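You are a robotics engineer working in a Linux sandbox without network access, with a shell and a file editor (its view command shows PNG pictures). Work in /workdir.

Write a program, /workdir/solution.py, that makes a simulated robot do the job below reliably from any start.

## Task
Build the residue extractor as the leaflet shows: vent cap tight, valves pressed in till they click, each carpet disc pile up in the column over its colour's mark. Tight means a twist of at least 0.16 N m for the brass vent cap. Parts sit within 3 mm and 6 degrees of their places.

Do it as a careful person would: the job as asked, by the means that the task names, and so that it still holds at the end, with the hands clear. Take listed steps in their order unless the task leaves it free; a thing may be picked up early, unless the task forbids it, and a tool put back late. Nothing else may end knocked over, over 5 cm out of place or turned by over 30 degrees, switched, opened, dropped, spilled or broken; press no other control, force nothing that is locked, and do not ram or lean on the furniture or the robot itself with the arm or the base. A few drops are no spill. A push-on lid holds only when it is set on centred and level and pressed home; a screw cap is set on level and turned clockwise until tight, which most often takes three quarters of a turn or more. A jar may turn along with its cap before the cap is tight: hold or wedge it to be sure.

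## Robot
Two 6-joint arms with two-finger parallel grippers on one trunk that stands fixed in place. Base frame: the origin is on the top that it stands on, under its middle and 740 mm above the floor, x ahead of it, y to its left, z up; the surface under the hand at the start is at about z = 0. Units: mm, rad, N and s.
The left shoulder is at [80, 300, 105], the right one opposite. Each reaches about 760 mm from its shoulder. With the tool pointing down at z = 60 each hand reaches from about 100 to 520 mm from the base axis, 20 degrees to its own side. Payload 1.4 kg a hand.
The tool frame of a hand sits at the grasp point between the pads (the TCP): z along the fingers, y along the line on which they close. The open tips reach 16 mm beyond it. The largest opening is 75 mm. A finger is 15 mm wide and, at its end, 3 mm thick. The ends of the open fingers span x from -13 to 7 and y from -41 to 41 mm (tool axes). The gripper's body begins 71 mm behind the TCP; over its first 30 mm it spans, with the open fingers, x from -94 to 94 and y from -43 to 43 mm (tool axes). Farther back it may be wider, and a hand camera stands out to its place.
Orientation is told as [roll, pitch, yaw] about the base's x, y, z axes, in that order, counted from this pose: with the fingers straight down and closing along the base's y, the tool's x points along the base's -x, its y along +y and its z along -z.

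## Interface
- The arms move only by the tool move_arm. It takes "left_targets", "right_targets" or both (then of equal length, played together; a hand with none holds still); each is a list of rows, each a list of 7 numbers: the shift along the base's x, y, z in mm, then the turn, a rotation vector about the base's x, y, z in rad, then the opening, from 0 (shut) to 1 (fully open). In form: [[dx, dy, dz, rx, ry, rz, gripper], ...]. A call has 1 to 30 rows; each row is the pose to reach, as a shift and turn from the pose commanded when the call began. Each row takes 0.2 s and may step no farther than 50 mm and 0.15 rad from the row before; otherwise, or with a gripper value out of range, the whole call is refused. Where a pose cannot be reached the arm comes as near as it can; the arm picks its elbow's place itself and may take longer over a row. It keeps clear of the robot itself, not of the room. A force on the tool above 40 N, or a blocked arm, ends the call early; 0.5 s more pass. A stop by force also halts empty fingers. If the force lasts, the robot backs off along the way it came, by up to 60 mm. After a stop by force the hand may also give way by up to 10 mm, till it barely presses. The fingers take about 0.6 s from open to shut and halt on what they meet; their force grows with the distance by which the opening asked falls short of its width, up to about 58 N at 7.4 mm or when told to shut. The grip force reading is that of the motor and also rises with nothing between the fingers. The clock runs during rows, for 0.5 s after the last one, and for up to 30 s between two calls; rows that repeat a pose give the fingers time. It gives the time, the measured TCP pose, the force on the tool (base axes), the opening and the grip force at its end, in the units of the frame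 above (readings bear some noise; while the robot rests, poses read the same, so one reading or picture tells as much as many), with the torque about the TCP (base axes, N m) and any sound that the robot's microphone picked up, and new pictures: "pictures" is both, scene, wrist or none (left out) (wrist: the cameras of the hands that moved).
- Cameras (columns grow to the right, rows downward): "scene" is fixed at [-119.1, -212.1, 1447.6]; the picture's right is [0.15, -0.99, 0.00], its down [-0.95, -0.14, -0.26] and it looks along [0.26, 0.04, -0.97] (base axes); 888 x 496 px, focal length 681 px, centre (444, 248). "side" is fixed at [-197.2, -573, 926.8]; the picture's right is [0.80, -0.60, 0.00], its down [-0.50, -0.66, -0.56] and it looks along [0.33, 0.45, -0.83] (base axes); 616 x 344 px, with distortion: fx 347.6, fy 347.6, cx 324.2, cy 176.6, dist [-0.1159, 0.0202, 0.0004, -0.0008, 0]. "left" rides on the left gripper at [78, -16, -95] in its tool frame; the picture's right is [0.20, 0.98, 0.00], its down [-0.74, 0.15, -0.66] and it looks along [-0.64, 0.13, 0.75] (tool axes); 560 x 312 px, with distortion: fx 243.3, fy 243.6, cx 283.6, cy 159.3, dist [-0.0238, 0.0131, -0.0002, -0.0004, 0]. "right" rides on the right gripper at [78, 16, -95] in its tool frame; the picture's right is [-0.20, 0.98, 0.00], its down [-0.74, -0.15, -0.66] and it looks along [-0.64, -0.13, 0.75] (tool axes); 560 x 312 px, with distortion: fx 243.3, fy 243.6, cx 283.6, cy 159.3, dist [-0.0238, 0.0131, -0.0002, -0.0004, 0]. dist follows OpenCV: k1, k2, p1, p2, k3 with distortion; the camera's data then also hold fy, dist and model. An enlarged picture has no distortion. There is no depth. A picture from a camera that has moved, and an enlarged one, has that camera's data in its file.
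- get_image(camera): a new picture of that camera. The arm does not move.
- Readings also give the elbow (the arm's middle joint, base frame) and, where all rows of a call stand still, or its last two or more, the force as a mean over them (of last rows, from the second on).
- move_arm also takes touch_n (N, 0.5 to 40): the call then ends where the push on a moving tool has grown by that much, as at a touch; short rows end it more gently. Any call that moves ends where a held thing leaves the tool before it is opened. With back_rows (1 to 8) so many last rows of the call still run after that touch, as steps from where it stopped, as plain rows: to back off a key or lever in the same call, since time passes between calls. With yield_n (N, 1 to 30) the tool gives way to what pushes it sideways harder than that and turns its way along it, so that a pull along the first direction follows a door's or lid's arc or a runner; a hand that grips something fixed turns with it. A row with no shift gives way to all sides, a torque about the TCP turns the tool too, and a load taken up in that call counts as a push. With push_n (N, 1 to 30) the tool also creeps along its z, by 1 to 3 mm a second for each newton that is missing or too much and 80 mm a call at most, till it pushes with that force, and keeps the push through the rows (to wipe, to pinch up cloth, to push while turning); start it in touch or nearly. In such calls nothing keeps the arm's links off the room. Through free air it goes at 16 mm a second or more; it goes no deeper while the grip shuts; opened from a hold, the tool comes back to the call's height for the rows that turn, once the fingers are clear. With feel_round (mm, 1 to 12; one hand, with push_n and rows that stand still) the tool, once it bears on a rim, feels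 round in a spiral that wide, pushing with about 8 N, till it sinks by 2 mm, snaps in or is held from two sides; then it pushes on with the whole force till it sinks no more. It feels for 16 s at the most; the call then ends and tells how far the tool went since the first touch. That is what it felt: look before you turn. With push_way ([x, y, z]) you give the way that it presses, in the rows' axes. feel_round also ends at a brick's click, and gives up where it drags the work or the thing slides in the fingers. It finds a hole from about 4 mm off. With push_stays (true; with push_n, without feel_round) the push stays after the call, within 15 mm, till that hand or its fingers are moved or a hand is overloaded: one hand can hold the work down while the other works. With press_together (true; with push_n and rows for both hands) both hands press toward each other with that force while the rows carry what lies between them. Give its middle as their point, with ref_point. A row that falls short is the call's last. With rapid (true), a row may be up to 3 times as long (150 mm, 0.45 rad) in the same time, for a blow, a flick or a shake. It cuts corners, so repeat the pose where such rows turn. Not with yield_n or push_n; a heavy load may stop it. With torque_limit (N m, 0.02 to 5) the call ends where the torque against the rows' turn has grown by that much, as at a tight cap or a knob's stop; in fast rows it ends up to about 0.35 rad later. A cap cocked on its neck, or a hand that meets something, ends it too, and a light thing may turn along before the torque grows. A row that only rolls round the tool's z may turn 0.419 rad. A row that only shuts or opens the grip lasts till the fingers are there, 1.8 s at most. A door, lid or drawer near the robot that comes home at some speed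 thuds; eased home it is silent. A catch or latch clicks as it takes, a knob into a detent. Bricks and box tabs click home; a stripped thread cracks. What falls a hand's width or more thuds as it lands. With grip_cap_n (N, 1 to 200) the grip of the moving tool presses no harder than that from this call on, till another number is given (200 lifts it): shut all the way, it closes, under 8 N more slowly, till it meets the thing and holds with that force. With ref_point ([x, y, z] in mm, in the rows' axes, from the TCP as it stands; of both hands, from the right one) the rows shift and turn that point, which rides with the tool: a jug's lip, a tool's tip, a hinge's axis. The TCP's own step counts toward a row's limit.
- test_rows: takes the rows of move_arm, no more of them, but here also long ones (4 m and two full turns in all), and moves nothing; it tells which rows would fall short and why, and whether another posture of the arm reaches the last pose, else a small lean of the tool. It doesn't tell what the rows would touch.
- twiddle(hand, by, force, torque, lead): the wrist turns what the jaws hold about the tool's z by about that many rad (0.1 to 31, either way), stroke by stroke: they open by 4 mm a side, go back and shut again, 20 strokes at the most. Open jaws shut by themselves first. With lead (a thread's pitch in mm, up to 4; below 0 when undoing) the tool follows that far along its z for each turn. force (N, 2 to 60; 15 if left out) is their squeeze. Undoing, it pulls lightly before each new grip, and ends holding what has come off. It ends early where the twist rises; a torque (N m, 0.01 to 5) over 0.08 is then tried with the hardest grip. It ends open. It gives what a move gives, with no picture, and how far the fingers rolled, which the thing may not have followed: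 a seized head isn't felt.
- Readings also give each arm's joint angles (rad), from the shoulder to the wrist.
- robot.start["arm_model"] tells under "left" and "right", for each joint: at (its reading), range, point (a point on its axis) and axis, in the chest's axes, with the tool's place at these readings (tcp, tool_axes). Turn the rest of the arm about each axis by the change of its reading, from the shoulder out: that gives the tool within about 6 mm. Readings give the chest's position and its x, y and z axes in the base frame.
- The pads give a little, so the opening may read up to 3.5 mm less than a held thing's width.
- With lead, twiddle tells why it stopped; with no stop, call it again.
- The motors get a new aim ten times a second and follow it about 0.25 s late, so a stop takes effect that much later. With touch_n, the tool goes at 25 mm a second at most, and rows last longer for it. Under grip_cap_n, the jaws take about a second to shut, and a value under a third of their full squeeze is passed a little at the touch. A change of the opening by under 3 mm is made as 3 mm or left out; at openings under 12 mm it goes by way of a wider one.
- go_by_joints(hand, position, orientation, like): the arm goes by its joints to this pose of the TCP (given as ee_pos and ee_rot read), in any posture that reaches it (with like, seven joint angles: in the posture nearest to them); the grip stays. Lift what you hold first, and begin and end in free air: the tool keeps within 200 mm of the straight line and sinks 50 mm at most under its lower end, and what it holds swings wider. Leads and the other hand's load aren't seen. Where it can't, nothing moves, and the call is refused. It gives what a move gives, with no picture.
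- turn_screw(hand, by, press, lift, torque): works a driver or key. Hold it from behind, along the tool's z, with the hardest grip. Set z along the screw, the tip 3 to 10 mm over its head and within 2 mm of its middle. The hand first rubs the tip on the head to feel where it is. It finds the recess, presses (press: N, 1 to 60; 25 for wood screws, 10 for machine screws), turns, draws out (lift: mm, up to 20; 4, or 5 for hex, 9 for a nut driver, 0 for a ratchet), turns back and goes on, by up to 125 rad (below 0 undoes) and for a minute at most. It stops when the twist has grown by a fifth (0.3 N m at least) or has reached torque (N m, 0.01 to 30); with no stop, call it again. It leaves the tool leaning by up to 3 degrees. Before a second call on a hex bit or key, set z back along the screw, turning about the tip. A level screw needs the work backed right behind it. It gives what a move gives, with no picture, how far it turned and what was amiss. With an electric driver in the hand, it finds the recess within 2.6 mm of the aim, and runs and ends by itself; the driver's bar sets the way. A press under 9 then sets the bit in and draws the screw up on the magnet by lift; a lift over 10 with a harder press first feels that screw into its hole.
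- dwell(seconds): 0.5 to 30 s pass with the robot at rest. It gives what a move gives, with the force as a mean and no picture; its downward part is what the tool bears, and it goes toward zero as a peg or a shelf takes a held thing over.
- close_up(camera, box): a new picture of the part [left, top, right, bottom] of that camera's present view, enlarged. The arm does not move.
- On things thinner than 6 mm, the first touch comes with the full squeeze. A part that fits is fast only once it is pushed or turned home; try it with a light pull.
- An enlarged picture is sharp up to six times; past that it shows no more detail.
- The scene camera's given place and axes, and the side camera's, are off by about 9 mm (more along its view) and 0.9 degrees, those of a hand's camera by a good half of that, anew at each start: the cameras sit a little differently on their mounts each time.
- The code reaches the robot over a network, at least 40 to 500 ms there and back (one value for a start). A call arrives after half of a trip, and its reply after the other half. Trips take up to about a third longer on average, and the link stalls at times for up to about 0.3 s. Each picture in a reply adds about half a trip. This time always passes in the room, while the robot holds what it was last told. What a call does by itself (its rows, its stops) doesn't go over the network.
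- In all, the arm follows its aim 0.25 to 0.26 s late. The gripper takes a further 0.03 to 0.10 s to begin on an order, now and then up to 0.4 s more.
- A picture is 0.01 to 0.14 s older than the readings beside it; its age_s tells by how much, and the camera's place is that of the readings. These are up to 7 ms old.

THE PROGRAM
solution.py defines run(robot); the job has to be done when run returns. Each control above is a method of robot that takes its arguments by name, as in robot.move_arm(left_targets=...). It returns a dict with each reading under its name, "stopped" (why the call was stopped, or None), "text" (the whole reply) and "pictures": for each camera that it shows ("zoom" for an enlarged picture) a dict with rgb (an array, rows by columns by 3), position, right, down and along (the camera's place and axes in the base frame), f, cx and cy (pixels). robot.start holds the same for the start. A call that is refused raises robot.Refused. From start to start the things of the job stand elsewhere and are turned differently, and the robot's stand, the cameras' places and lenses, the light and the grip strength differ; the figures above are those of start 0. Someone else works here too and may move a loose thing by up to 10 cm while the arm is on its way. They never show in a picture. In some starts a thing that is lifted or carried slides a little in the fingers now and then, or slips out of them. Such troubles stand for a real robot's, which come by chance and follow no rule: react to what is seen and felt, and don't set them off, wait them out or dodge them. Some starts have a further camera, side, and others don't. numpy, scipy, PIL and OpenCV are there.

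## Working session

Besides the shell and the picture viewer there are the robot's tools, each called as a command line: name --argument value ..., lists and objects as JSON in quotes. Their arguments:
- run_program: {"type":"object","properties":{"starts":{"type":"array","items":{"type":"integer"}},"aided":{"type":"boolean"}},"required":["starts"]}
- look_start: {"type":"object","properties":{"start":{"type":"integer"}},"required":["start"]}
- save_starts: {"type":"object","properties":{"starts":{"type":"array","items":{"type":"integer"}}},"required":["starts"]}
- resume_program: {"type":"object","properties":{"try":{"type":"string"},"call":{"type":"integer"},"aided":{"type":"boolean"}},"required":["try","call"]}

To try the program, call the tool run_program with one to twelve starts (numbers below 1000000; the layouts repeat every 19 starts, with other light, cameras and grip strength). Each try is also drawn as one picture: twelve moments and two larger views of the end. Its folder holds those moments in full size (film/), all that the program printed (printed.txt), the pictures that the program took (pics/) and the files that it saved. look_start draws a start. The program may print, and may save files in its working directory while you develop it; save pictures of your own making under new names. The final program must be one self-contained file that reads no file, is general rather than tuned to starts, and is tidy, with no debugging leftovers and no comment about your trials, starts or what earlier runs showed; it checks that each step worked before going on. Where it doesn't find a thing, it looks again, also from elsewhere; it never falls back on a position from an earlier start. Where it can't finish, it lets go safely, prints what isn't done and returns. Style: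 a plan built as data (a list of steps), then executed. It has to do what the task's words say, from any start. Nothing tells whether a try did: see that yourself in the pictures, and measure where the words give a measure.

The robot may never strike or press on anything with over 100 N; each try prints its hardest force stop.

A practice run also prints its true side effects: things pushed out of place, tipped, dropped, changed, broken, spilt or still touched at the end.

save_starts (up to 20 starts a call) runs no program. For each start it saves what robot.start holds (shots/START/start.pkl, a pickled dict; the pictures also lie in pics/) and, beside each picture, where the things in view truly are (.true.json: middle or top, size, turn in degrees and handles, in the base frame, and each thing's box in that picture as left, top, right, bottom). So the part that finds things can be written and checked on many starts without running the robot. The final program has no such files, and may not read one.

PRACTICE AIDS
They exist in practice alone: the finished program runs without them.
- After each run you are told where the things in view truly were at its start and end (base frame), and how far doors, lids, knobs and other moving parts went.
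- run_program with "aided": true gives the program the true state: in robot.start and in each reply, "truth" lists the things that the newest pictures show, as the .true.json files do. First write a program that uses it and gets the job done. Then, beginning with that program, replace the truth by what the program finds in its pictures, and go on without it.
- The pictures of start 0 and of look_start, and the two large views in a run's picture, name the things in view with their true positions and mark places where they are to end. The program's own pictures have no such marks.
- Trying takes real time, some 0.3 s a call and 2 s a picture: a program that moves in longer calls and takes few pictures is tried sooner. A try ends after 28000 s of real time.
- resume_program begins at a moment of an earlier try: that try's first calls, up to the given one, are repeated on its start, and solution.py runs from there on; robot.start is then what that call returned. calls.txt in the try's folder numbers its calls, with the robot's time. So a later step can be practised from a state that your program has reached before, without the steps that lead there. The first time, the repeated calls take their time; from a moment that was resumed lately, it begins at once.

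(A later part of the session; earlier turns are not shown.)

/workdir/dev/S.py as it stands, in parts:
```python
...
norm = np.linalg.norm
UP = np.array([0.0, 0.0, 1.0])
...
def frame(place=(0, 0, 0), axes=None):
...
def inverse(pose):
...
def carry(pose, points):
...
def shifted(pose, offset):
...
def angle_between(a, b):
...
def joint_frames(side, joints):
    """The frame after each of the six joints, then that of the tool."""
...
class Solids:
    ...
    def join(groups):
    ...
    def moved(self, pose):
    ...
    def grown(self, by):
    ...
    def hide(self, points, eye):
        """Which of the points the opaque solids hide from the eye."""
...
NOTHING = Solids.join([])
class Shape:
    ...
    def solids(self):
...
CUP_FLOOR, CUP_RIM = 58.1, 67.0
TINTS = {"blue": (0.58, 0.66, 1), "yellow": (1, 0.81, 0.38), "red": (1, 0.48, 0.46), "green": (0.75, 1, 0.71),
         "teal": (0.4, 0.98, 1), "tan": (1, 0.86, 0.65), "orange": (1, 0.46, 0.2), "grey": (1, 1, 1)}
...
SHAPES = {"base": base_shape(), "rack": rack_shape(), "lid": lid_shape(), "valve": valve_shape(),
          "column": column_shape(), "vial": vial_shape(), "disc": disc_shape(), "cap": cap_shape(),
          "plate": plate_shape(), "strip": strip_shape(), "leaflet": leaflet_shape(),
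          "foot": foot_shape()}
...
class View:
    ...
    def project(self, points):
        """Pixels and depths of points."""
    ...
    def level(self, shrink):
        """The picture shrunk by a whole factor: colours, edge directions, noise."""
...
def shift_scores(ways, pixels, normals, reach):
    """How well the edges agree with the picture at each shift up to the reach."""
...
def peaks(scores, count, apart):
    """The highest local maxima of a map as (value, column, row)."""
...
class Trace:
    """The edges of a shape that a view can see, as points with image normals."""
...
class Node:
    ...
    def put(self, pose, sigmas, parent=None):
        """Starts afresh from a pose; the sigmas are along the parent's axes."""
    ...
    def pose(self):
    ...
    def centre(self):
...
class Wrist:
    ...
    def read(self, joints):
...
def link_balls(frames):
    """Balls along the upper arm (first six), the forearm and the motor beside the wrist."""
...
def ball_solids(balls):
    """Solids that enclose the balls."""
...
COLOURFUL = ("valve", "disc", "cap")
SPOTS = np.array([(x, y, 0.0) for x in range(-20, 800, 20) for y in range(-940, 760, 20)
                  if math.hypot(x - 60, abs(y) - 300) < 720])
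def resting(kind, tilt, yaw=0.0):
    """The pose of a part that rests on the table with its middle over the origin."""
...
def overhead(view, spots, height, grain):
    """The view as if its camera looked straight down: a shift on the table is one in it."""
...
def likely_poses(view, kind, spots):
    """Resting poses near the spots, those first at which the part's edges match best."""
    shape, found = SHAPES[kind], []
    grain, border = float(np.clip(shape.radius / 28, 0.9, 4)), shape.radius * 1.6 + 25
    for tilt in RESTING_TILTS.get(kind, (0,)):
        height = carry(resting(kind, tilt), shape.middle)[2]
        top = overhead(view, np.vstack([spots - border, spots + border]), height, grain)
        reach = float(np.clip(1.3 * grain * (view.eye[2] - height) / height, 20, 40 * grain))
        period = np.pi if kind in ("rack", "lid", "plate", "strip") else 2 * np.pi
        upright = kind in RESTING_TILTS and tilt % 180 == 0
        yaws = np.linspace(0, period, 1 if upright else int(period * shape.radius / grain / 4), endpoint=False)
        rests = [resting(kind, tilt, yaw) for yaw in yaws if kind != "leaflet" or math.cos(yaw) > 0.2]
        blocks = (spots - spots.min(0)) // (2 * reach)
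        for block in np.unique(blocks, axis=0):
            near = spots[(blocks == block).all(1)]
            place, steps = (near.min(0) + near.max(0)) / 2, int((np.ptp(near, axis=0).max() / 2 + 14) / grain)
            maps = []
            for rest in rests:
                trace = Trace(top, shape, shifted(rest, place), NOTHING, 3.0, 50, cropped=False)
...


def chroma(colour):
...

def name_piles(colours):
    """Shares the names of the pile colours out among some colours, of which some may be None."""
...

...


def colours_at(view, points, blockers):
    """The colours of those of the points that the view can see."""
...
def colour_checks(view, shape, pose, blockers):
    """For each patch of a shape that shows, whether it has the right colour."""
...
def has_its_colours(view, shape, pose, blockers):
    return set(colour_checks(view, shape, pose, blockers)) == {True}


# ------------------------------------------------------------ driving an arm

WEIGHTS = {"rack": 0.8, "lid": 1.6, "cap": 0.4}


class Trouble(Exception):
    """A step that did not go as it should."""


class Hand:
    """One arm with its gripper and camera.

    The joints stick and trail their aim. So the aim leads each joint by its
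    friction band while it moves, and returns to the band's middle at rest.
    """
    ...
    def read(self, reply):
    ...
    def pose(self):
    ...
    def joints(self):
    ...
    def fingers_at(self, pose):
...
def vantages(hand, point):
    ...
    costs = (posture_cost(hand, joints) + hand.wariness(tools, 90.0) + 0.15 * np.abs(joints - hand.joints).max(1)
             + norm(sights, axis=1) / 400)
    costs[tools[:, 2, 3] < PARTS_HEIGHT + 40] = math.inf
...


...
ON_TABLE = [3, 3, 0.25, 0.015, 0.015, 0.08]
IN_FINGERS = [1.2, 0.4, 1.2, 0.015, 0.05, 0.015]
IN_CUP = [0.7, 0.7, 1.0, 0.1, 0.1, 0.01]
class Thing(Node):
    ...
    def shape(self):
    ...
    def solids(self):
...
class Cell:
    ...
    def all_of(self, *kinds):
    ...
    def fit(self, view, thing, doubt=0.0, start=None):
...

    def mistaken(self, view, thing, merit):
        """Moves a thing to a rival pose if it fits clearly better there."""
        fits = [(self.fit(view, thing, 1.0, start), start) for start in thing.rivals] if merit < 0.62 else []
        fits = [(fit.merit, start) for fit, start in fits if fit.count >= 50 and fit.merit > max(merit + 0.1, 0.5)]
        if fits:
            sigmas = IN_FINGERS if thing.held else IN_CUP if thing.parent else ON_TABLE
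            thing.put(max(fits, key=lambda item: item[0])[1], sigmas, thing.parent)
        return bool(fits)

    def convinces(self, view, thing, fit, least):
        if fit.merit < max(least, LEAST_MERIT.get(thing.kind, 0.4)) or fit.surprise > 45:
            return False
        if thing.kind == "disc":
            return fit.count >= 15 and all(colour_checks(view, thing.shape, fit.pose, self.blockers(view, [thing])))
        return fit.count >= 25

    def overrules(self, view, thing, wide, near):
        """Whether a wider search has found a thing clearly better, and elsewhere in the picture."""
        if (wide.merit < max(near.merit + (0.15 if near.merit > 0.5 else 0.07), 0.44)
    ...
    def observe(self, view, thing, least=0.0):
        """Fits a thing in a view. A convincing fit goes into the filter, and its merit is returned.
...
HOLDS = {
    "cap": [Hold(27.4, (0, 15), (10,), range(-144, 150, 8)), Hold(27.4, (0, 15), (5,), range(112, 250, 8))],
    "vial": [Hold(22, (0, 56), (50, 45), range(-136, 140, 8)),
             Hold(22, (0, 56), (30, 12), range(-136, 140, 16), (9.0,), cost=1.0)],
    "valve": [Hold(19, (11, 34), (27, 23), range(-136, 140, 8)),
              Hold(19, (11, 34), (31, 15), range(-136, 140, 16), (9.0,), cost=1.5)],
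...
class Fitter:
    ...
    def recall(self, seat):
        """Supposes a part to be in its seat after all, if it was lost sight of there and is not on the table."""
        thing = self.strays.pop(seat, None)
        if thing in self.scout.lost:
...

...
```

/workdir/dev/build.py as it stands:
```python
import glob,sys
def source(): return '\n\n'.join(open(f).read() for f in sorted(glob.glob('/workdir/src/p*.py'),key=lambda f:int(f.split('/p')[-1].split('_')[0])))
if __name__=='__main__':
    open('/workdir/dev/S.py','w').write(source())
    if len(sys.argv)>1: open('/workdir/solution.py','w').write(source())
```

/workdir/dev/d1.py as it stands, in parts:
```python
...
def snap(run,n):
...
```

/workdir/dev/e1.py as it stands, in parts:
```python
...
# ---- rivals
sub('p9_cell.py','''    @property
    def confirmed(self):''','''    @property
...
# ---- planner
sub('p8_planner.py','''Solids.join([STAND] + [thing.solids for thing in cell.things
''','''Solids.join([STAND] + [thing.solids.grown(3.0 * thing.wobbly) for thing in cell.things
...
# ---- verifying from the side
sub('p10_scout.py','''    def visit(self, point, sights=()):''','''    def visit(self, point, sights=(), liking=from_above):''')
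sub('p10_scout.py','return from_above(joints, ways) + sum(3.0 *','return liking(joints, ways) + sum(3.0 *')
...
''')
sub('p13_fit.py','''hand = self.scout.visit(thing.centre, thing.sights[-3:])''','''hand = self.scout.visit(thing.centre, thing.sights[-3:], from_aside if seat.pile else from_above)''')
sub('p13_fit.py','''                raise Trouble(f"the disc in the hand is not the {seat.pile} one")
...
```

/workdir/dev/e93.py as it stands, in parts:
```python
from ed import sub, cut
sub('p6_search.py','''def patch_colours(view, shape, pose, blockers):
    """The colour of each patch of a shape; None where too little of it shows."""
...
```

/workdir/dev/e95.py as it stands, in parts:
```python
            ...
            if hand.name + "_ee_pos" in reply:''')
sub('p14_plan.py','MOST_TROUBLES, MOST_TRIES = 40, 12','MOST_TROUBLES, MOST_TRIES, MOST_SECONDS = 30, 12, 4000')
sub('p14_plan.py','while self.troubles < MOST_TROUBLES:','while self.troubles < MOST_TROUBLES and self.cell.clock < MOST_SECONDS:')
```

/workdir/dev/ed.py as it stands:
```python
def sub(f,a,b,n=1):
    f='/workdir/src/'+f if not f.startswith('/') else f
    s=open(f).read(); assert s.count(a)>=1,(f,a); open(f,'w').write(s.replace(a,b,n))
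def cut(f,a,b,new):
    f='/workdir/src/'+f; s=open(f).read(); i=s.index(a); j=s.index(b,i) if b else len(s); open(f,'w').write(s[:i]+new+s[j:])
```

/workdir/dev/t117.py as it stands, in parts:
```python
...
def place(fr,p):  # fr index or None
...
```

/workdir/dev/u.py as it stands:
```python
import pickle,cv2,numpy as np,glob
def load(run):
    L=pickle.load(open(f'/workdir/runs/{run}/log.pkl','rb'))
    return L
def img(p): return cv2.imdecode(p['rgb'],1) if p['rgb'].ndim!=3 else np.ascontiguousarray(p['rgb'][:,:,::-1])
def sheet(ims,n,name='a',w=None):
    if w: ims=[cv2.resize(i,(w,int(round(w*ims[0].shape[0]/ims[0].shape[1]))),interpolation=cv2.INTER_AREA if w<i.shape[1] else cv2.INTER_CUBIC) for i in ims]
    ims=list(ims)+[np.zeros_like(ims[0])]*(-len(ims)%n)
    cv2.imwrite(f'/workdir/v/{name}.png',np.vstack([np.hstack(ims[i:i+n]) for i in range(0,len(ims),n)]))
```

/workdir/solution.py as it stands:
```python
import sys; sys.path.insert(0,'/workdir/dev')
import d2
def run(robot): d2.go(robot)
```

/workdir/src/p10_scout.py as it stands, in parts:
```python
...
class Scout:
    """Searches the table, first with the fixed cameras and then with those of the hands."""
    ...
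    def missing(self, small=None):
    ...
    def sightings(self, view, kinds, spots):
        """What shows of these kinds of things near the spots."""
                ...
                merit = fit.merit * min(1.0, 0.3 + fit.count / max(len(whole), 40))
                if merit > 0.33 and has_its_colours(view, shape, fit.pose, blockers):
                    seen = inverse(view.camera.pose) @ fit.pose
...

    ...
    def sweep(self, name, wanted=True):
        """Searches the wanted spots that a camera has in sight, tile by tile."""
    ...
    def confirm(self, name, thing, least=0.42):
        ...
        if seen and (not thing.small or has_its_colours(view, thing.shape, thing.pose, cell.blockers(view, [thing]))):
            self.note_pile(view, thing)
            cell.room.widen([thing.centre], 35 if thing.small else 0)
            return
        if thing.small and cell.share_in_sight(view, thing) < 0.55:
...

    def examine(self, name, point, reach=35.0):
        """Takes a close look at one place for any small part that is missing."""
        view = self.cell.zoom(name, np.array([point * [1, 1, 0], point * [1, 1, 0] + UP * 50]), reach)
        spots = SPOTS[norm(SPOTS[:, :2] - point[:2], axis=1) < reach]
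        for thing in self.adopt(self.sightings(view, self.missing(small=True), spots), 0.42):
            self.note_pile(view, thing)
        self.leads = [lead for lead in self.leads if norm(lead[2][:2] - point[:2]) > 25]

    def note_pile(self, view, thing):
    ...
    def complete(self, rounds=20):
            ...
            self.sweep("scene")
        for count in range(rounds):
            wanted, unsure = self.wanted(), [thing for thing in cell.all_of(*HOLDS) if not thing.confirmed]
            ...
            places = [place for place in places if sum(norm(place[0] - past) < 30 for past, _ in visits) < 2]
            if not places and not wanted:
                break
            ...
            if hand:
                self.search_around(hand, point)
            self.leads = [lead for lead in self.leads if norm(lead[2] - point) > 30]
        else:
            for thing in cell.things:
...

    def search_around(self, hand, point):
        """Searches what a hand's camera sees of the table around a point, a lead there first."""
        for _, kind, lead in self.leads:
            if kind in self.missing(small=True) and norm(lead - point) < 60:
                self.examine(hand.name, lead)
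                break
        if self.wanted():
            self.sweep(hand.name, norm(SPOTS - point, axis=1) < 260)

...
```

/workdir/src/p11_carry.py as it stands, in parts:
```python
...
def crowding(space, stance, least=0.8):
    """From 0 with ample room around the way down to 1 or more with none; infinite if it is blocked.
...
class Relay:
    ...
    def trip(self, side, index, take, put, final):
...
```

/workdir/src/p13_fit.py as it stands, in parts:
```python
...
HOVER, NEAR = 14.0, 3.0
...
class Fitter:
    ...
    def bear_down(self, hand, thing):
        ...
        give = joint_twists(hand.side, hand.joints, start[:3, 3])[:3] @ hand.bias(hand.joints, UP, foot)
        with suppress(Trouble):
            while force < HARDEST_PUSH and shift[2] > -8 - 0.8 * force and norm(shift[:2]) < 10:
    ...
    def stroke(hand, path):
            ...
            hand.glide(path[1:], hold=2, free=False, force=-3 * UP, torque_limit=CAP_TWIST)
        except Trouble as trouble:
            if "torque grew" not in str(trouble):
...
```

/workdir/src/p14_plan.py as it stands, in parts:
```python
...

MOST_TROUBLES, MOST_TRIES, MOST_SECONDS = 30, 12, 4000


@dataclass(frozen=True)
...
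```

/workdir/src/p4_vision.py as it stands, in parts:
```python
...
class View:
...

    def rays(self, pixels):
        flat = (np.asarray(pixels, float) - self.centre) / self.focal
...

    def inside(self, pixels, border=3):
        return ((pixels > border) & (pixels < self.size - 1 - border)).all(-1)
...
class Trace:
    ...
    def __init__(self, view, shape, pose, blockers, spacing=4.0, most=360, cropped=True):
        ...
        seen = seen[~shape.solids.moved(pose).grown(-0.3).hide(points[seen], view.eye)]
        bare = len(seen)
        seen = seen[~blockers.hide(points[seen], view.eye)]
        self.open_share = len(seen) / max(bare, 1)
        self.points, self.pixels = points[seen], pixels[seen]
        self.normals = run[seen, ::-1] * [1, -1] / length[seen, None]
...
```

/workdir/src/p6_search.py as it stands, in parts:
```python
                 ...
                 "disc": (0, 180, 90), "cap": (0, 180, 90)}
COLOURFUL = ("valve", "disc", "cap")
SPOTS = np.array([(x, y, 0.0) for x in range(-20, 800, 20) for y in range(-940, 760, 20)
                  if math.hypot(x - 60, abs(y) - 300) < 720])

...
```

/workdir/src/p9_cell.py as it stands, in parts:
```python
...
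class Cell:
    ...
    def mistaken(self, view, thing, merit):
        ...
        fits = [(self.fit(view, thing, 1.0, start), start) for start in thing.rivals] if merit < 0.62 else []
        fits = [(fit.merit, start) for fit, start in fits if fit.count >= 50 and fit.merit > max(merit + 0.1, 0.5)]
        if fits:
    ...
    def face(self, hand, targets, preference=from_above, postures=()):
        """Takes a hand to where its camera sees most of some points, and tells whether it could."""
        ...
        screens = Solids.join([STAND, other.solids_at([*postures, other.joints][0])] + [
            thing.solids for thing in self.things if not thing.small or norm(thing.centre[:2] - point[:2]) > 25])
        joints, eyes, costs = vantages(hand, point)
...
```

View /workdir/v/a.png

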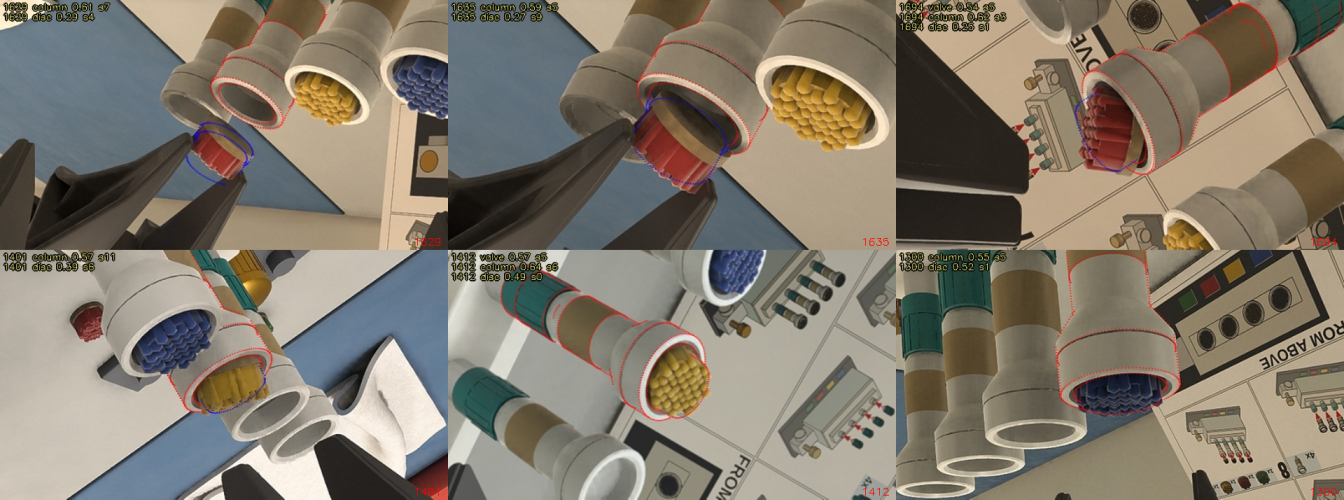

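```bash
cd /workdir/dev; cp S.py S_old.py; cat > e2.py <<'E'
from ed import sub, cut
sub('p6_search.py','''        top = overhead(view, np.vstack([spots - border, spots + border]), height, grain)
''','''        top = overhead(view, np.vstack([spots - border, spots + border]), height, grain)
        if kind in COLOURFUL:
            top.level(1)[1][~near_its_tints(shape, (top.smooth + 1) / view.camera.white)] = 0
''')
sub('p6_search.py','''def name_piles(colours):''','''def near_its_tints(shape, image):
    """Where an image has, or is close to having, one of the tints of a shape."""
    chromas = image / image.mean(2, keepdims=True)
    nearest = np.argmin([norm(chromas - chroma(tint), axis=2) for tint in TINTS.values()], axis=0)
    wanted = np.array([any(name in tints for _, tints in shape.patches) for name in TINTS], np.uint8)
    return cv2.dilate(wanted[nearest], np.ones((7, 7), np.uint8)) > 0


def name_piles(colours):''')
sub('p6_search.py','''    return set(colour_checks(view, shape, pose, blockers)) == {True}
''','''    return set(colour_checks(view, shape, pose, blockers)) == {True}


def jutting(view, flat, pose, blockers):
    """How much pile shows where a disc at some pose would jut out beyond one that lies flat.
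    It is not a number if the view cannot tell."""
    rim = np.array([(radius * math.cos(angle), radius * math.sin(angle), z)
                    for radius, z in ((8.5, 11), (8.5, 9), (6.5, 11.5)) for angle in np.arange(0, 6.28, 0.13)])
    points = carry(pose, rim)
    points = points[~SHAPES["disc"].solids.moved(flat).grown(1.5).hide(2 * points - view.eye, view.eye)]
    top = colours_at(view, carry(flat, rim * [0.4, 0.4, 0] + UP * 12), blockers) / view.camera.white
    edge = colours_at(view, points, blockers) / view.camera.white if len(points) else []
    if len(top) < 10 or len(edge) < 5:
        return math.nan
    pile = chroma(np.median(top, axis=0))
    return np.mean([norm(chroma(colour) - pile) < 0.55 * norm(pile - 1) for colour in edge])
''')
cut('p9_cell.py','    def mistaken(self, view, thing, merit):','    def convinces(','''    def mistaken(self, view, thing, merit):
        """Moves a thing to a rival pose if it fits clearly better there.
        A disc in a cup is taken to be wedged only as long as its pile is seen to jut out."""
        starts = thing.rivals if merit < 0.62 else []
        if thing.kind == "disc" and isinstance(thing.parent, Thing):
            flat, blockers = thing.parent.pose @ frame(UP * CUP_FLOOR), self.blockers(view, [thing])
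            if jutting(view, flat, thing.pose, blockers) < 0.3:
                thing.put(flat, IN_CUP, thing.parent)
                return True
            starts = [start for start in starts if jutting(view, flat, start, blockers) > 0.8]
        fits = [(self.fit(view, thing, 1.0, start), start) for start in starts]
        fits = [(fit.merit, start) for fit, start in fits if fit.count >= 40 and fit.merit > max(merit + 0.05, 0.45)]
        if fits:
            sigmas = IN_FINGERS if thing.held else IN_CUP if thing.parent else ON_TABLE
            thing.put(max(fits, key=lambda item: item[0])[1], sigmas, thing.parent)
        return bool(fits)

''')
sub('p9_cell.py','fit.count >= 40 and fit.merit > max(merit + 0.05, 0.45)','fit.count >= 50 and fit.merit > max(merit + 0.1, 0.5)')
sub('p13_fit.py','thing = self.strays.pop(seat, None)','thing = self.strays.get(seat)')
sub('p8_planner.py','''             + norm(sights, axis=1) / 400)''','''             + norm(sights, axis=1) / 400 + 20 * np.maximum(0, -0.9 - joints[:, 1]))''')
E
python e2.py && python build.py && cat > t157.py <<'E'
from d1 import *
import sys,d1
d1.say=S.say=lambda *a:None
import io,contextlib
for run,ns in [('033_start311',[1694,1700,1704]),('033_start313',[1401,1408,1412]),('032_start302',[1300]),('034_start325',[1329,1330,1336,1396]),('034_start332',[1097,1104,1108]),('034_start333',[1646,1652,1656])]:
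  for n in ns:
    c,v=snap(run,n); ds=[t for t in c.all_of('disc') if t.parent and not t.held]
    t=min(ds,key=lambda t:norm(v.project(t.centre)[0]-v.size/2)); col=t.parent
    with contextlib.redirect_stdout(io.StringIO()):
        c.observe(v,col); l0=angle_between(col.pose[:3,2],t.pose[:3,2]); flat=col.pose@frame(UP*CUP_FLOOR); bl=c.blockers(v,[t])
        j=jutting(v,flat,t.pose,bl); js=[jutting(v,flat,s,bl) for s in t.rivals]
        ms=[(round(c.fit(v,t,1.0,s).merit,2),c.fit(v,t,1.0,s).count) for s,k in zip(t.rivals,js) if k>.8]; m0=max(c.fit(v,t).merit,c.fit(v,t,1.).merit)
        r=c.observe(v,t)
    print(run,n,v.name,'before',round(math.degrees(l0)),'jut',round(j,2),'m0',round(m0,2),ms,'->',round(r,2),'lean',round(math.degrees(angle_between(col.pose[:3,2],t.pose[:3,2]))),'depth',round(CUP_RIM-carry(inverse(col.pose),t.pose[:3,3])[2],1))
E
python t157.py; python t154.py 034_start323 246,32,10 valve 11 14 616 | cut -c1-130
```

```text
033_start311 1694 left before 0 jut nan m0 0.27 [(0.45, 91), (0.33, 61)] -> 0.0 lean 0 depth 9.2
033_start311 1700 right before 0 jut nan m0 0.54 [] -> 0.53 lean 0 depth 4.8
033_start311 1704 right before 0 jut nan m0 0.63 [] -> 0.63 lean 2 depth 5.9
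033_start313 1401 left before 0 jut nan m0 0.45 [(0.78, 68)] -> 0.78 lean 24 depth 4.7
033_start313 1408 right before 1 jut nan m0 0.69 [] -> 0.65 lean 1 depth 6.0
033_start313 1412 right before 1 jut nan m0 0.53 [(0.45, 52), (0.53, 87)] -> 0.49 lean 1 depth 5.1
032_start302 1300 right before 0 jut nan m0 0.56 [(0.49, 35), (0.33, 96)] -> 0.52 lean 2 depth 9.5
034_start325 1329 right before 0 jut nan m0 0.49 [] -> 0.47 lean 0 depth 9.0
034_start325 1330 left before 0 jut nan m0 0.67 [] -> 0.63 lean 0 depth 9.9
034_start325 1336 right before 31 jut nan m0 0.49 [] -> 0.48 lean 31 depth 7.6
034_start325 1396 right before 31 jut nan m0 0.34 [] -> 0.0 lean 31 depth 7.6
034_start332 1097 left before 0 jut nan m0 0.41 [] -> 0.41 lean 0 depth 9.8
034_start332 1104 right before 28 jut 0.0 m0 0.46 [] -> 0.63 lean 3 depth 9.0
034_start332 1108 right before 25 jut nan m0 0.51 [] -> 0.51 lean 29 depth 7.5
034_start333 1646 left before 0 jut nan m0 0.54 [] -> 0.52 lean 0 depth 9.0
034_start333 1652 right before 23 jut 0.0 m0 0.41 [] -> 0.65 lean 1 depth 9.1
034_start333 1656 right before 23 jut nan m0 0.48 [] -> 0.47 lean 22 depth 10.7
11 scene 15 15 8 []
    [246.4  42.7   9.5] [ 0.58 -0.81  0.  ] taken False False col [True] merit 0.22 90 88 0.22
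    [255.4  38.2  17. ] [ 0.  0. -1.] taken False False col [True, True] merit 0.18 87 87 0.18
    [239.2  46.3  15.5] [0. 0. 1.] taken False False col [False, False] merit 0.32 85 85 0.32
    [240.1  58.    9.5] [ 0.58 -0.81  0.  ] taken False False col [False] merit 0.19 85 85 0.19
    [242.8  49.   17. ] [ 0.  0. -1.] taken False False col [False, False] merit 0.3 86 86 0.3
14 scene 15 15 9 []
    [238.3  45.4  15.5] [0. 0. 1.] taken False False col [False, False] merit 0.2 60 75 0.2
    [238.3  56.2   9.5] [ 0.58 -0.81  0.  ] taken False False col [False] merit 0.25 63 70 0.25
    [242.8  49.   17. ] [ 0.  0. -1.] taken False False col [False, False] merit 0.28 64 78 0.28
    [243.7  42.7   9.5] [ 0.42 -0.91  0.  ] taken False False col [True] merit 0.19 58 71 0.19
    [243.7  32.8  17. ] [ 0.  0. -1.] taken False False col [False, True] merit 0.17 74 78 0.17
616 left 15 11 3 ['column@[219,35,33]']
    [244.6  33.6   9.5] [-1.   0.1  0. ] taken False False col [True] merit 0.49 54 94 0.42
    [241.   37.2  17. ] [ 0.  0. -1.] taken False False col [True, True] merit 0.21 64 89 0.21
    [239.2  39.9  15.5] [0. 0. 1.] taken False False col [True, True] merit 0.19 59 86 0.19
    [242.8  26.4   9.5] [0.42 0.91 0.  ] taken False False col [True] merit 0.24 55 86 0.22
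    [247.3  36.3  17. ] [ 0.  0. -1.] taken False False col [True, True] merit 0.19 65 89 0.19
```

```bash
cd /workdir/dev; cat > t158.py <<'E'
from d1 import *
c,view=snap('034_start323',11); shape=SHAPES['valve']; spots=SPOTS[norm(SPOTS[:,:2]-[246,32],axis=1)<45]
height=9.5; grain=.9; top=overhead(view,np.vstack([spots-50,spots+50]),height,grain)
m=near_its_tints(shape,(top.smooth+1)/view.camera.white); w=top.level(1)[1]; w[~m]=0
res=[]
for yaw in np.arange(0,6.28,.21):
    rest=resting('valve',90,yaw); tr=Trace(top,shape,shifted(rest,[246,32,0]),NOTHING,3.,50,cropped=False)
    sc=shift_scores(w,tr.pixels,tr.normals,30); v,x,y=peaks(sc,1,6)[0]; res.append((round(v,2),round(math.degrees(yaw)),x,y,len(tr)))
print(sorted(res)[::-1][:8]); print([r for r in res if 150<r[1]<210])
im=cv2.resize(top.image[:,:,::-1].copy(),None,fx=3,fy=3); mm=cv2.resize((np.clip(norm(w,axis=2),0,1)*255).astype(np.uint8),None,fx=3,fy=3)
cv2.imwrite('/workdir/v/a.png',np.hstack([im,cv2.cvtColor(mm,cv2.COLOR_GRAY2BGR)]))
E
python t158.py
```

```text
[(0.32, 301, np.int64(30), np.int64(18), 77), (0.3, 132, np.int64(45), np.int64(33), 83), (0.27, 144, np.int64(48), np.int64(30), 77), (0.24, 289, np.int64(31), np.int64(17), 78), (0.22, 313, np.int64(29), np.int64(20), 78), (0.22, 265, np.int64(32), np.int64(14), 41), (0.22, 253, np.int64(35), np.int64(12), 41), (0.22, 36, np.int64(30), np.int64(31), 38)]
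[(0.16, 156, np.int64(54), np.int64(22), 77), (0.17, 168, np.int64(35), np.int64(21), 77), (0.21, 180, np.int64(33), np.int64(24), 41), (0.12, 193, np.int64(27), np.int64(12), 41), (0.14, 205, np.int64(38), np.int64(26), 42)]
```

View /workdir/v/a.png

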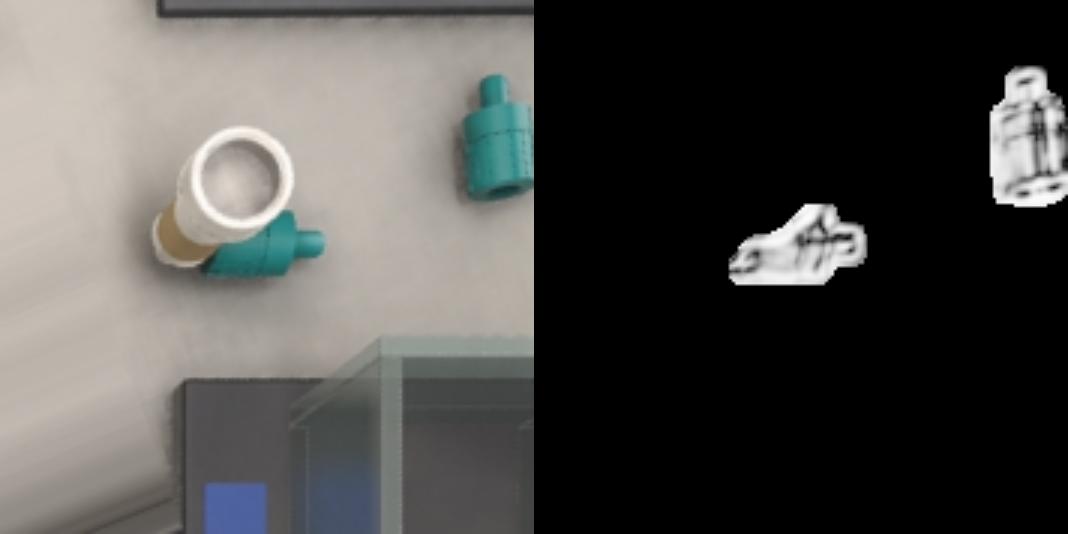

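```bash
cd /workdir/dev; cat > e3.py <<'E'
from ed import sub, cut
sub('p9_cell.py','starts = thing.rivals if merit < 0.62 else []','starts, least = thing.rivals if merit < 0.62 else [], 0.5')
sub('p9_cell.py','starts = [start for start in starts if jutting(view, flat, start, blockers) > 0.8]','starts, least = [start for start in starts if jutting(view, flat, start, blockers) > 0.8], 0.42')
sub('p9_cell.py','max(merit + 0.1, 0.5)]','max(merit + 0.1, least)]')
sub('p9_cell.py','norm(thing.centre[:2] - point[:2]) > 25])','norm(thing.centre[:2] - point[:2]) > 14])')
sub('p10_scout.py','if merit > 0.33 and has_its_colours','if merit > (0.17 if kind in COLOURFUL else 0.33) and has_its_colours')
sub('p10_scout.py','''        spots = SPOTS[norm(SPOTS[:, :2] - point[:2], axis=1) < reach]
''','''        spots = SPOTS[norm(SPOTS[:, :2] - point[:2], axis=1) < reach]
        self.leads = [lead for lead in self.leads if norm(lead[2][:2] - point[:2]) > 25]
''')
sub('p10_scout.py','''            self.note_pile(view, thing)
        self.leads = [lead for lead in self.leads if norm(lead[2][:2] - point[:2]) > 25]
''','''            self.note_pile(view, thing)
''')
cut('p10_scout.py','        for count in range(rounds):','            if not places and not wanted:','''
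        def is_fresh(place):
            return sum(norm(place[0] - past) < 30 for past, _ in visits) < 2

        for count in range(rounds):
            wanted, unsure = self.wanted(), [thing for thing in cell.all_of(*HOLDS) if not thing.confirmed]
            leads = [(point, []) for _, kind, point in sorted(self.leads, key=lambda lead: -lead[0]) if kind in wanted]
            places = [(thing.centre, thing.sights) for thing in unsure] + (leads if count % 2 == 0 else [])
            places += [(thing.centre, []) for thing in self.lost if thing.kind in wanted]
            places = list(filter(is_fresh, places))
''')
sub('p10_scout.py','''                self.search_around(hand, point)
            self.leads = [lead for lead in self.leads if norm(lead[2] - point) > 30]
''','''                self.search_around(hand, point)
''')
cut('p10_scout.py','        for _, kind, lead in self.leads:\n            if kind in self.missing(small=True) and norm(lead - point) < 60:','        if self.wanted():\n            self.sweep(hand.name, norm(SPOTS - point, axis=1) < 260)','''        leads = [lead for _, kind, lead in self.leads if kind in self.missing(small=True) and norm(lead - point) < 60]
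        self.leads = [lead for lead in self.leads if norm(lead[2] - point) > 30]
        if leads:
            self.examine(hand.name, min(leads, key=lambda lead: norm(lead - point)))
''')
E
python e3.py && python build.py && sed -n '/def complete/,/def least_searched/p' ../src/p10_scout.py; cat > t159.py <<'E'
import sys,io,contextlib,time
from d1 import *
import d1
d1.say=S.say=lambda *a:None
real=S.near_its_tints
for st in map(int,sys.argv[1:]):
    run=f'034_start{st}'; res={}
    for mode in 'on':
        S.near_its_tints=real if mode=='n' else (lambda sh,im:np.ones(im.shape[:2],bool))
        found=[]; t0=time.process_time()
        for n in range(6,22):
            try: c,v=snap(run,n)
            except Exception: continue
            if v.name!='scene' or v.focal<1000: continue
            c.things=[t for t in c.things if not t.small]
            with contextlib.redirect_stdout(io.StringIO()): found+=Scout(c).sightings(v,['valve','disc','cap'],SPOTS)
        out=[]
        for s in sorted(found,key=lambda s:-s.merit):
            p=carry(s.pose,SHAPES[s.kind].middle)
            if all(k!=s.kind or norm(p-q)>15 for k,q,_ in out): out.append((s.kind,p,s.merit))
        print(st,mode,round(time.process_time()-t0,1),' | '.join(k+' '+' '.join(f'{m:.2f}'[2:] for kk,p,m in out if kk==k) for k in ('valve','disc','cap')))
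E
time (python t159.py 323 324 325 326 327 328 > o1.txt & python t159.py 329 330 331 332 333 334 > o2.txt; wait); cat o1.txt o2.txt
```

```text
    def complete(self, rounds=20):
        """Goes on looking till every part is found and confirmed: by turns at leads and at unsearched places."""
        cell, visits = self.cell, []
        if self.lost and self.wanted():
            for hand in cell.hands:
                cell.park(hand)
            self.sweep("scene")

        def is_fresh(place):
            return sum(norm(place[0] - past) < 30 for past, _ in visits) < 2

        for count in range(rounds):
            wanted, unsure = self.wanted(), [thing for thing in cell.all_of(*HOLDS) if not thing.confirmed]
            leads = [(point, []) for _, kind, point in sorted(self.leads, key=lambda lead: -lead[0]) if kind in wanted]
            places = [(thing.centre, thing.sights) for thing in unsure] + (leads if count % 2 == 0 else [])
            places += [(thing.centre, []) for thing in self.lost if thing.kind in wanted]
            places = list(filter(is_fresh, places))
            if not places and not wanted:
                break
            point, sights = places[0] if places else (self.least_searched(), [])
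            self.looks[norm(SPOTS - point, axis=1) < 100] += 0.5
            hand = self.visit(point, sights + [sight for past, sight in visits if norm(past - point) < 30])
            visits.append((point, hand.camera.pose[:3, 3] - point if hand else UP))
            for thing in unsure:
                thing.visits += norm(thing.centre - point) < 15
            if hand:
                self.search_around(hand, point)
        else:
            for thing in cell.things:
                thing.visits = -math.inf if thing.suspect else thing.visits
        self.unsettled = False

    def search_around(self, hand, point):
        """Searches what a hand's camera sees of the table around a point, a lead there first."""
        leads = [lead for _, kind, lead in self.leads if kind in self.missing(small=True) and norm(lead - point) < 60]
        self.leads = [lead for lead in self.leads if norm(lead[2] - point) > 30]
        if leads:
            self.examine(hand.name, min(leads, key=lambda lead: norm(lead - point)))
        if self.wanted():
            self.sweep(hand.name, norm(SPOTS - point, axis=1) < 260)

    def least_searched(self):
323 o 19.1 valve 61 57 51 44 26 25 24 23 | disc 72 72 57 28 27 26 25 23 23 23 22 20 19 18 18 18 | cap 72 52 51 29
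323 n 23.7 valve 61 57 51 44 24 24 23 23 | disc 72 72 57 23 23 22 22 21 19 18 17 17 17 | cap 72 53 51 30
324 o 11.5 valve 69 68 68 59 21 | disc 75 71 69 66 42 34 26 24 24 | cap 65 60 58 42 30 23
324 n 15.2 valve 69 68 68 59 20 | disc 75 71 69 66 36 22 | cap 65 60 58 29 26 23 17
325 o 13.2 valve 72 72 71 64 45 34 30 | disc 72 69 66 44 32 31 27 23 | cap 77 61 59 43 32 28 19 18
325 n 15.6 valve 72 72 71 64 44 37 34 | disc 72 69 66 24 21 | cap 77 61 59 43 32 28 27
326 o 19.7 valve 70 60 58 56 24 22 | disc 94 80 76 45 41 38 38 38 37 37 36 36 36 36 35 35 34 34 33 31 31 29 26 25 23 22 22 21 20 20 20 20 19 19 18 18 | cap 73 58 49 48 41 41 39 39
326 n 24.8 valve 70 60 58 56 23 22 | disc 94 80 76 39 38 38 37 37 37 36 36 36 36 36 35 35 35 35 34 34 34 34 34 33 33 33 31 21 21 20 20 19 19 18 18 18 17 17 | cap 73 58 50 49 48 43 41 39 39
327 o 13.0 valve 74 65 51 41 38 22 18 | disc 46 31 24 19 19 | cap 70 33 29 22
327 n 18.1 valve 74 65 51 45 41 22 | disc 31 24 21 19 19 | cap 70 32 29 23
328 o 13.7 valve 72 71 70 64 | disc 73 72 68 67 32 31 30 29 29 28 27 26 20 18 | cap 73 36 36 35 35 34 23 23 22 22 22
328 n 19.0 valve 72 71 70 64 28 | disc 73 72 68 67 31 31 28 26 20 18 17 | cap 73 36 35 35 34 32 23 23 22 21 17
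329 o 17.9 valve 73 72 67 64 34 28 | disc 76 73 70 58 33 31 28 27 26 23 21 21 21 20 20 20 18 18 18 | cap 74 49 44 38 32 24 20
329 n 21.6 valve 73 72 67 64 34 28 | disc 77 73 70 58 26 21 18 17 | cap 74 49 44 37 32 26 20
330 o 16.4 valve 64 64 52 25 22 | disc 34 23 23 22 19 19 19 18 | cap 75 30 29 27 24
330 n 21.5 valve 64 64 52 25 23 | disc 34 25 22 19 | cap 75 34 30 29 24 20 20 17
331 o 17.7 valve 65 60 56 51 38 21 | disc 67 67 65 61 45 43 42 40 35 33 32 29 28 27 27 26 26 26 25 24 24 24 24 23 18 | cap 62 35 34 30 30 30 27 27
331 n 22.9 valve 65 60 56 51 22 20 | disc 68 67 65 61 45 43 42 35 34 33 29 27 27 26 26 26 24 24 24 23 23 22 20 20 17 | cap 62 34 28 26
332 o 15.5 valve 66 65 62 | disc 73 69 68 56 33 30 23 20 20 | cap 70 61 57 25 23 23 20 20
332 n 22.6 valve 66 65 62 | disc 73 69 67 56 33 23 20 20 | cap 70 61 57 30 28 20
333 o 15.2 valve 69 64 59 53 19 18 | disc 88 73 43 36 35 30 27 27 27 26 25 25 24 24 24 24 23 23 23 22 22 21 20 20 19 18 | cap 68 58 53 34 30 20 19
333 n 18.2 valve 69 64 59 53 18 | disc 88 74 43 33 29 26 25 24 24 23 23 22 22 21 21 21 21 20 19 19 19 19 19 18 18 | cap 68 58 53 37 33 21
334 o 25.8 valve 66 59 58 27 | disc 64 64 63 19 17 | cap 34 33 26 22 21 18
334 n 35.8 valve 66 59 58 27 | disc 64 64 63 | cap 36 34 32 26
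real	4m13.425s
user	7m31.352s
sys	0m7.766s
```

```bash
cd /workdir/dev; cat > e4.py <<'E'
from ed import sub, cut
sub('p6_search.py','''        if kind in COLOURFUL:
            top.level(1)[1][~near_its_tints(shape, (top.smooth + 1) / view.camera.white)] = 0
''','''        if kind in OWN_TINTS:
            top.level(1)[1][~near_tint(OWN_TINTS[kind], (top.smooth + 1) / view.camera.white)] = 0
''')
sub('p6_search.py','''COLOURFUL = ("valve", "disc", "cap")
''','''COLOURFUL = ("valve", "disc", "cap")
OWN_TINTS = {"valve": "teal"}
''')
cut('p6_search.py','def near_its_tints(','def name_piles(','''def near_tint(name, image):
    """The pixels of an image at or next to which it has a tint."""
    chromas = image / image.mean(2, keepdims=True)
    nearest = np.argmin([norm(chromas - chroma(tint), axis=2) for tint in TINTS.values()], axis=0)
    return cv2.dilate(np.uint8(nearest == list(TINTS).index(name)), np.ones((7, 7), np.uint8)) > 0


''')
sub('p10_scout.py','(0.17 if kind in COLOURFUL else 0.33)','(0.17 if kind in OWN_TINTS else 0.33)')
E
python e4.py && python build.py && python t154.py 034_start323 246,32,10 valve 11 616 | cut -c1-130 | head -9; grep -n "=====\|complete\|PICK" ../runs/034_start324/out.txt | cut -c1-110 | awk 'NR<=200' | awk -F'[][ s]' '{t=$3; if (t-p>130) print prev "\n   -> " $0; p=t; prev=$0}'
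```

```text
11 scene 15 15 8 []
    [246.4  42.7   9.5] [ 0.58 -0.81  0.  ] taken False False col [True] merit 0.22 90 88 0.22
    [255.4  38.2  17. ] [ 0.  0. -1.] taken False False col [True, True] merit 0.18 87 87 0.18
    [239.2  46.3  15.5] [0. 0. 1.] taken False False col [False, False] merit 0.32 85 85 0.32
    [240.1  58.    9.5] [ 0.58 -0.81  0.  ] taken False False col [False] merit 0.19 85 85 0.19
    [242.8  49.   17. ] [ 0.  0. -1.] taken False False col [False, False] merit 0.3 86 86 0.3
616 left 15 11 3 ['column@[219,35,33]']
    [244.6  33.6   9.5] [-1.   0.1  0. ] taken False False col [True] merit 0.49 54 94 0.42
    [241.   37.2  17. ] [ 0.  0. -1.] taken False False col [True, True] merit 0.21 64 89 0.21

   -> 88:[54 139s]   complete
231:[132 290s] ===== screw the vent cap tight cpu 44.17
   -> 295:[198 473s] ===== put the rack into the tank cpu 46.68
648:[901 1108s]   PICK left valve@[147,17,10] to T[297.  100.    9.5]z[-1.  0.  0.] lean 96 h 23 cost 0.16 0.0
   -> 661:[920 1332s] ===== set valve 2 into its port cpu 87.65
706:[1281 1432s]   PICK left valve@[91,46,10] to T[297.  100.    9.5]z[-1.  0.  0.] lean 104 h 15 cost 0.03 0.
   -> 721:[1302 1650s] ===== set valve 3 into its port cpu 101.62
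762:[1600 1743s]   PICK right column@[156,200,33] to T[  76.5 -103.5    6.8]z[0.7  0.7  0.14] lean 64 h 60.50 
   -> 775:[1622 1940s] ===== set valve 4 into its port cpu 116.06
776:[1933 1949s]   PICK left valve@[158,271,10] to T[297.  100.    9.5]z[-1.  0.  0.] lean 88 h 23 cost 3.20 0
   -> 790:[1956 2174s] ===== set valve 4 into its port cpu 123.95
```

```bash
cd /workdir/runs/034_start328; ls; sed -n 1,8p calls.txt | cut -c1-300; cat pics/0012_zoom.json 2>/dev/null | head -c 400; ls pics | sed -n 9,14p; cat ../../dev/build.py
```

```text
calls.txt
cp
dbg
film
film.png
log.pkl
out.txt
pics
printed.txt
snap
solution.py
1 0.9 s go_by_joints
2 1.7 s go_by_joints
3 15.6 s go_by_joints
4 18.8 s move_arm
5 19.6 s go_by_joints
6 23.4 s move_arm
7 23.5 s get_image
8 24.1 s close_up
009_scene.json
009_scene.png
010_zoom.json
010_zoom.png
011_zoom.json
011_zoom.png
import glob,sys
def source(): return '\n\n'.join(open(f).read() for f in sorted(glob.glob('/workdir/src/p*.py'),key=lambda f:int(f.split('/p')[-1].split('_')[0])))
if __name__=='__main__':
    open('/workdir/dev/S.py','w').write(source())
    if len(sys.argv)>1: open('/workdir/solution.py','w').write(source())
```

```bash
cd /workdir/dev; awk 'length>120{print FILENAME":"FNR": "$0}' ../src/*.py; python - <<'E'
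import ast,re,collections
s=open('S.py').read(); t=ast.parse(s)
words=collections.Counter(re.findall(r'[A-Za-z_][A-Za-z_0-9]*',s))
names=set()
for n in ast.walk(t):
    if isinstance(n,(ast.FunctionDef,ast.ClassDef)): names.add(n.name)
    if isinstance(n,ast.Name) and isinstance(n.ctx,ast.Store): names.add(n.id)
    if isinstance(n,ast.Attribute) and isinstance(n.ctx,ast.Store): names.add(n.attr)
    if isinstance(n,ast.alias): names.add(n.asname or n.name)
print([n for n in names if words[n]<2])
E
sed -n 1,32p S.py; grep -n "print(\|open(\|#" S.py | cut -c1-140
```

```text
../src/p11_carry.py:35:             Hold(15.6, (LID_RIDGE, PORT_TOP), (36.5,), range(-56, 60, 8), (12.5,), (45, 90, 135, 225, 270, 315), 20, 2.0)],
../src/p11_carry.py:290:         if (not trip or trip.take.cost > 2.2) and self.kind in ("vial", "valve", "column") and not self.things[0].parent:
../src/p13_fit.py:158:         names = [hand.name, helper.name] if cell.face(helper, targets, preference, postures) else [hand.name, *cell.fixed]
../src/p13_fit.py:245:         if crowding(space, replace(stance, tool=goal @ inverse(thing.local), rise=seat.let_go + NEAR), -0.5) == math.inf:
../src/p9_cell.py:132:                 groups += [hand.fingers_at(hand.pose), ball_solids(link_balls(joint_frames(hand.side, hand.joints))[:9])]
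['open_share', '__len__', 'rays']
"""Builds the residue extractor with two soft-jointed arms.

Every part has a wire-and-solid model. Fitting those models to the edges in
the pictures feeds one Kalman filter, which holds the poses of the parts, of
the cameras and the errors of the joint readings. The job is a list of steps;
for each of them a grasp and a path are searched in that picture of the table,
and the hand camera steers the last millimetres and checks the outcome.
Lengths are in mm, angles in rad, poses are 4 x 4 matrices in the base frame.
"""
import itertools
import math
import re
from contextlib import contextmanager, suppress
from copy import copy
from dataclasses import dataclass, replace
from functools import cached_property, lru_cache, partial
from types import SimpleNamespace

import cv2
import numpy as np
from scipy.linalg import eigh
from scipy.spatial import ConvexHull
from scipy.spatial.transform import Rotation

norm = np.linalg.norm
UP = np.array([0.0, 0.0, 1.0])


# ---------------------------------------------------------------- geometry

def frame(place=(0, 0, 0), axes=None):
    pose = np.eye(4)
29:# ---------------------------------------------------------------- geometry
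108:# -------------------------------------------------------------- kinematics
187:# ------------------------------------------------------------------ shapes
408:# ------------------------------------------------------------------- parts
409:# A part's frame lies in the middle of its underside, z up as it is installed.
538:# ------------------------------------------------------- fitting to pictures
790:# ------------------------------------------------------------ Kalman filter
930:# ------------------------------------------------------- the robot's own body
1043:# --------------------------------------------------------- searching a picture
1223:# ------------------------------------------------------------ driving an arm
1485:# ---------------------------------------------------------------- planning
1631:# -------------------------------------------------------------- the work cell
1921:# ----------------------------------------------------------- finding the things
2251:# ------------------------------------------------------ planning grips and carries
2599:# ------------------------------------------------------------ handling the parts
2773:# ---------------------------------------------------------------- assembling
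3180:# ------------------------------------------------------------------- the job
3252:                print("Trouble:", trouble)
3262:        print("Not done: " + "; ".join(left) if left else "The extractor is built.")
```

```bash
cd /workdir/dev; cat > e5.py <<'E'
from ed import sub, cut
import re
sub('p4_vision.py','''        bare = len(seen)
''','')
sub('p4_vision.py','''        self.open_share = len(seen) / max(bare, 1)
''','')
cut('p4_vision.py','    def rays(self, pixels):','    def inside(','')
sub('p11_carry.py','(45, 90, 135, 225, 270, 315), 20, 2.0)],','\n                  (45, 90, 135, 225, 270, 315), 20, 2.0)],')
sub('p11_carry.py','(12.5,), \n','(12.5,),\n')
sub('p11_carry.py','''        if (not trip or trip.take.cost > 2.2) and self.kind in ("vial", "valve", "column") and not self.things[0].parent:''','''        rolls = self.kind in ("vial", "valve", "column") and not self.things[0].parent
        if rolls and (not trip or trip.take.cost > 2.2):''')
sub('p13_fit.py','''        names = [hand.name, helper.name] if cell.face(helper, targets, preference, postures) else [hand.name, *cell.fixed]
''','''        helping = cell.face(helper, targets, preference, postures)
        names = [hand.name, helper.name] if helping else [hand.name, *cell.fixed]
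''')
sub('p13_fit.py','''        if crowding(space, replace(stance, tool=goal @ inverse(thing.local), rise=seat.let_go + NEAR), -0.5) == math.inf:
''','''        stance = replace(stance, tool=goal @ inverse(thing.local), rise=seat.let_go + NEAR)
        if crowding(space, stance, -0.5) == math.inf:
''')
sub('p9_cell.py','''                groups += [hand.fingers_at(hand.pose), ball_solids(link_balls(joint_frames(hand.side, hand.joints))[:9])]
''','''                links = link_balls(joint_frames(hand.side, hand.joints))[:9]
                groups += [hand.fingers_at(hand.pose), ball_solids(links)]
''')
sub('p14_plan.py','''MOST_TROUBLES, MOST_TRIES, MOST_SECONDS = 30, 12, 4000
''','''MOST_TROUBLES, MOST_TRIES, MOST_SECONDS = 30, 12, 4000
SETBACKS = (Trouble, ValueError, IndexError, ArithmeticError, cv2.error)
''')
sub('p14_plan.py','            except Trouble as trouble:','            except SETBACKS as trouble:')
sub('p14_plan.py','            with suppress(Trouble):','            with suppress(*SETBACKS):')
E
python e5.py; python build.py; sed -n 284,296p ../src/p11_carry.py; sed -n 33,37p ../src/p11_carry.py; for s in 329 330; do grep -B7 -A1 "TROUBLE.*did not get" ../runs/034_start$s/out.txt | grep -v " fit " | cut -c1-150; done
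```

```text
        cost, trip = self.search() if self.goal else (math.inf, None)
        if cost > TRIP_COST + 3.5:
            for rests, poses, prices in shelves(self.cell, self.kind, self.away):
                for space, takes, puts in zip(self.spaces, self.takes, self.puts):
                    takes.append(Berth(space, self.grips, rests))
                    puts.append(Berth(space, self.grips, poses, prices, gaps=(6.0, 3.0)))
            cost, trip = self.search()
        rolls = self.kind in ("vial", "valve", "column") and not self.things[0].parent
        if rolls and (not trip or trip.take.cost > 2.2):
            for skew in SKEWS:
                self.add_sources(skew)
            cost, trip = self.search()
        return trip
             Hold(26.8, (30, 61.7), (53,), range(-32, 48, 8), (9.0,), cost=0.6)],
    "lid": [Hold(27.6, (LID_PLATE, LID_RIDGE), (22.5, 24.5), range(-32, 48, 8), (12.5, 10.5)),
            Hold(15.6, (LID_RIDGE, PORT_TOP), (36.5,), range(-56, 60, 8), (12.5,),
                  (45, 90, 135, 225, 270, 315), 20, 2.0)],
}
[721 1207s]       group 4 m 0.57 n 281 sur 7 [ 2.5 -1.3  0.7 -0.3 -0.2 -0.2]
[721 1207s]   confirm left column@[223,141,43] 0.48
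[725 1212s]   TROUBLE the left arm did not get where it was sent
[725 1212s] ===== put column 1 into its valve cpu 108.77
[881 1117s]     placing valve aside 0.21 lean 0.46 depth 1.07 seen [lid valve]
[886 1122s]   ! move_arm None [heard: snap]
[888 1124s]     pushed [ -0.91   0.51 -11.05] heard: snap
[888 1124s]   enter right [right left] <Seat> -> True
[890 1127s] ===== set valve 4 into its port cpu 141.80
[1295 1127s]   PICK left valve@[365,90,9] to T[128.   68.   12.4]z[ 0.7   0.7  -0.09] lean 104 h 27 cost 0.20 0.47
[1305 1187s]   TROUBLE the left arm did not get where it was sent
[1305 1187s] ===== set valve 4 into its port cpu 151.00
```

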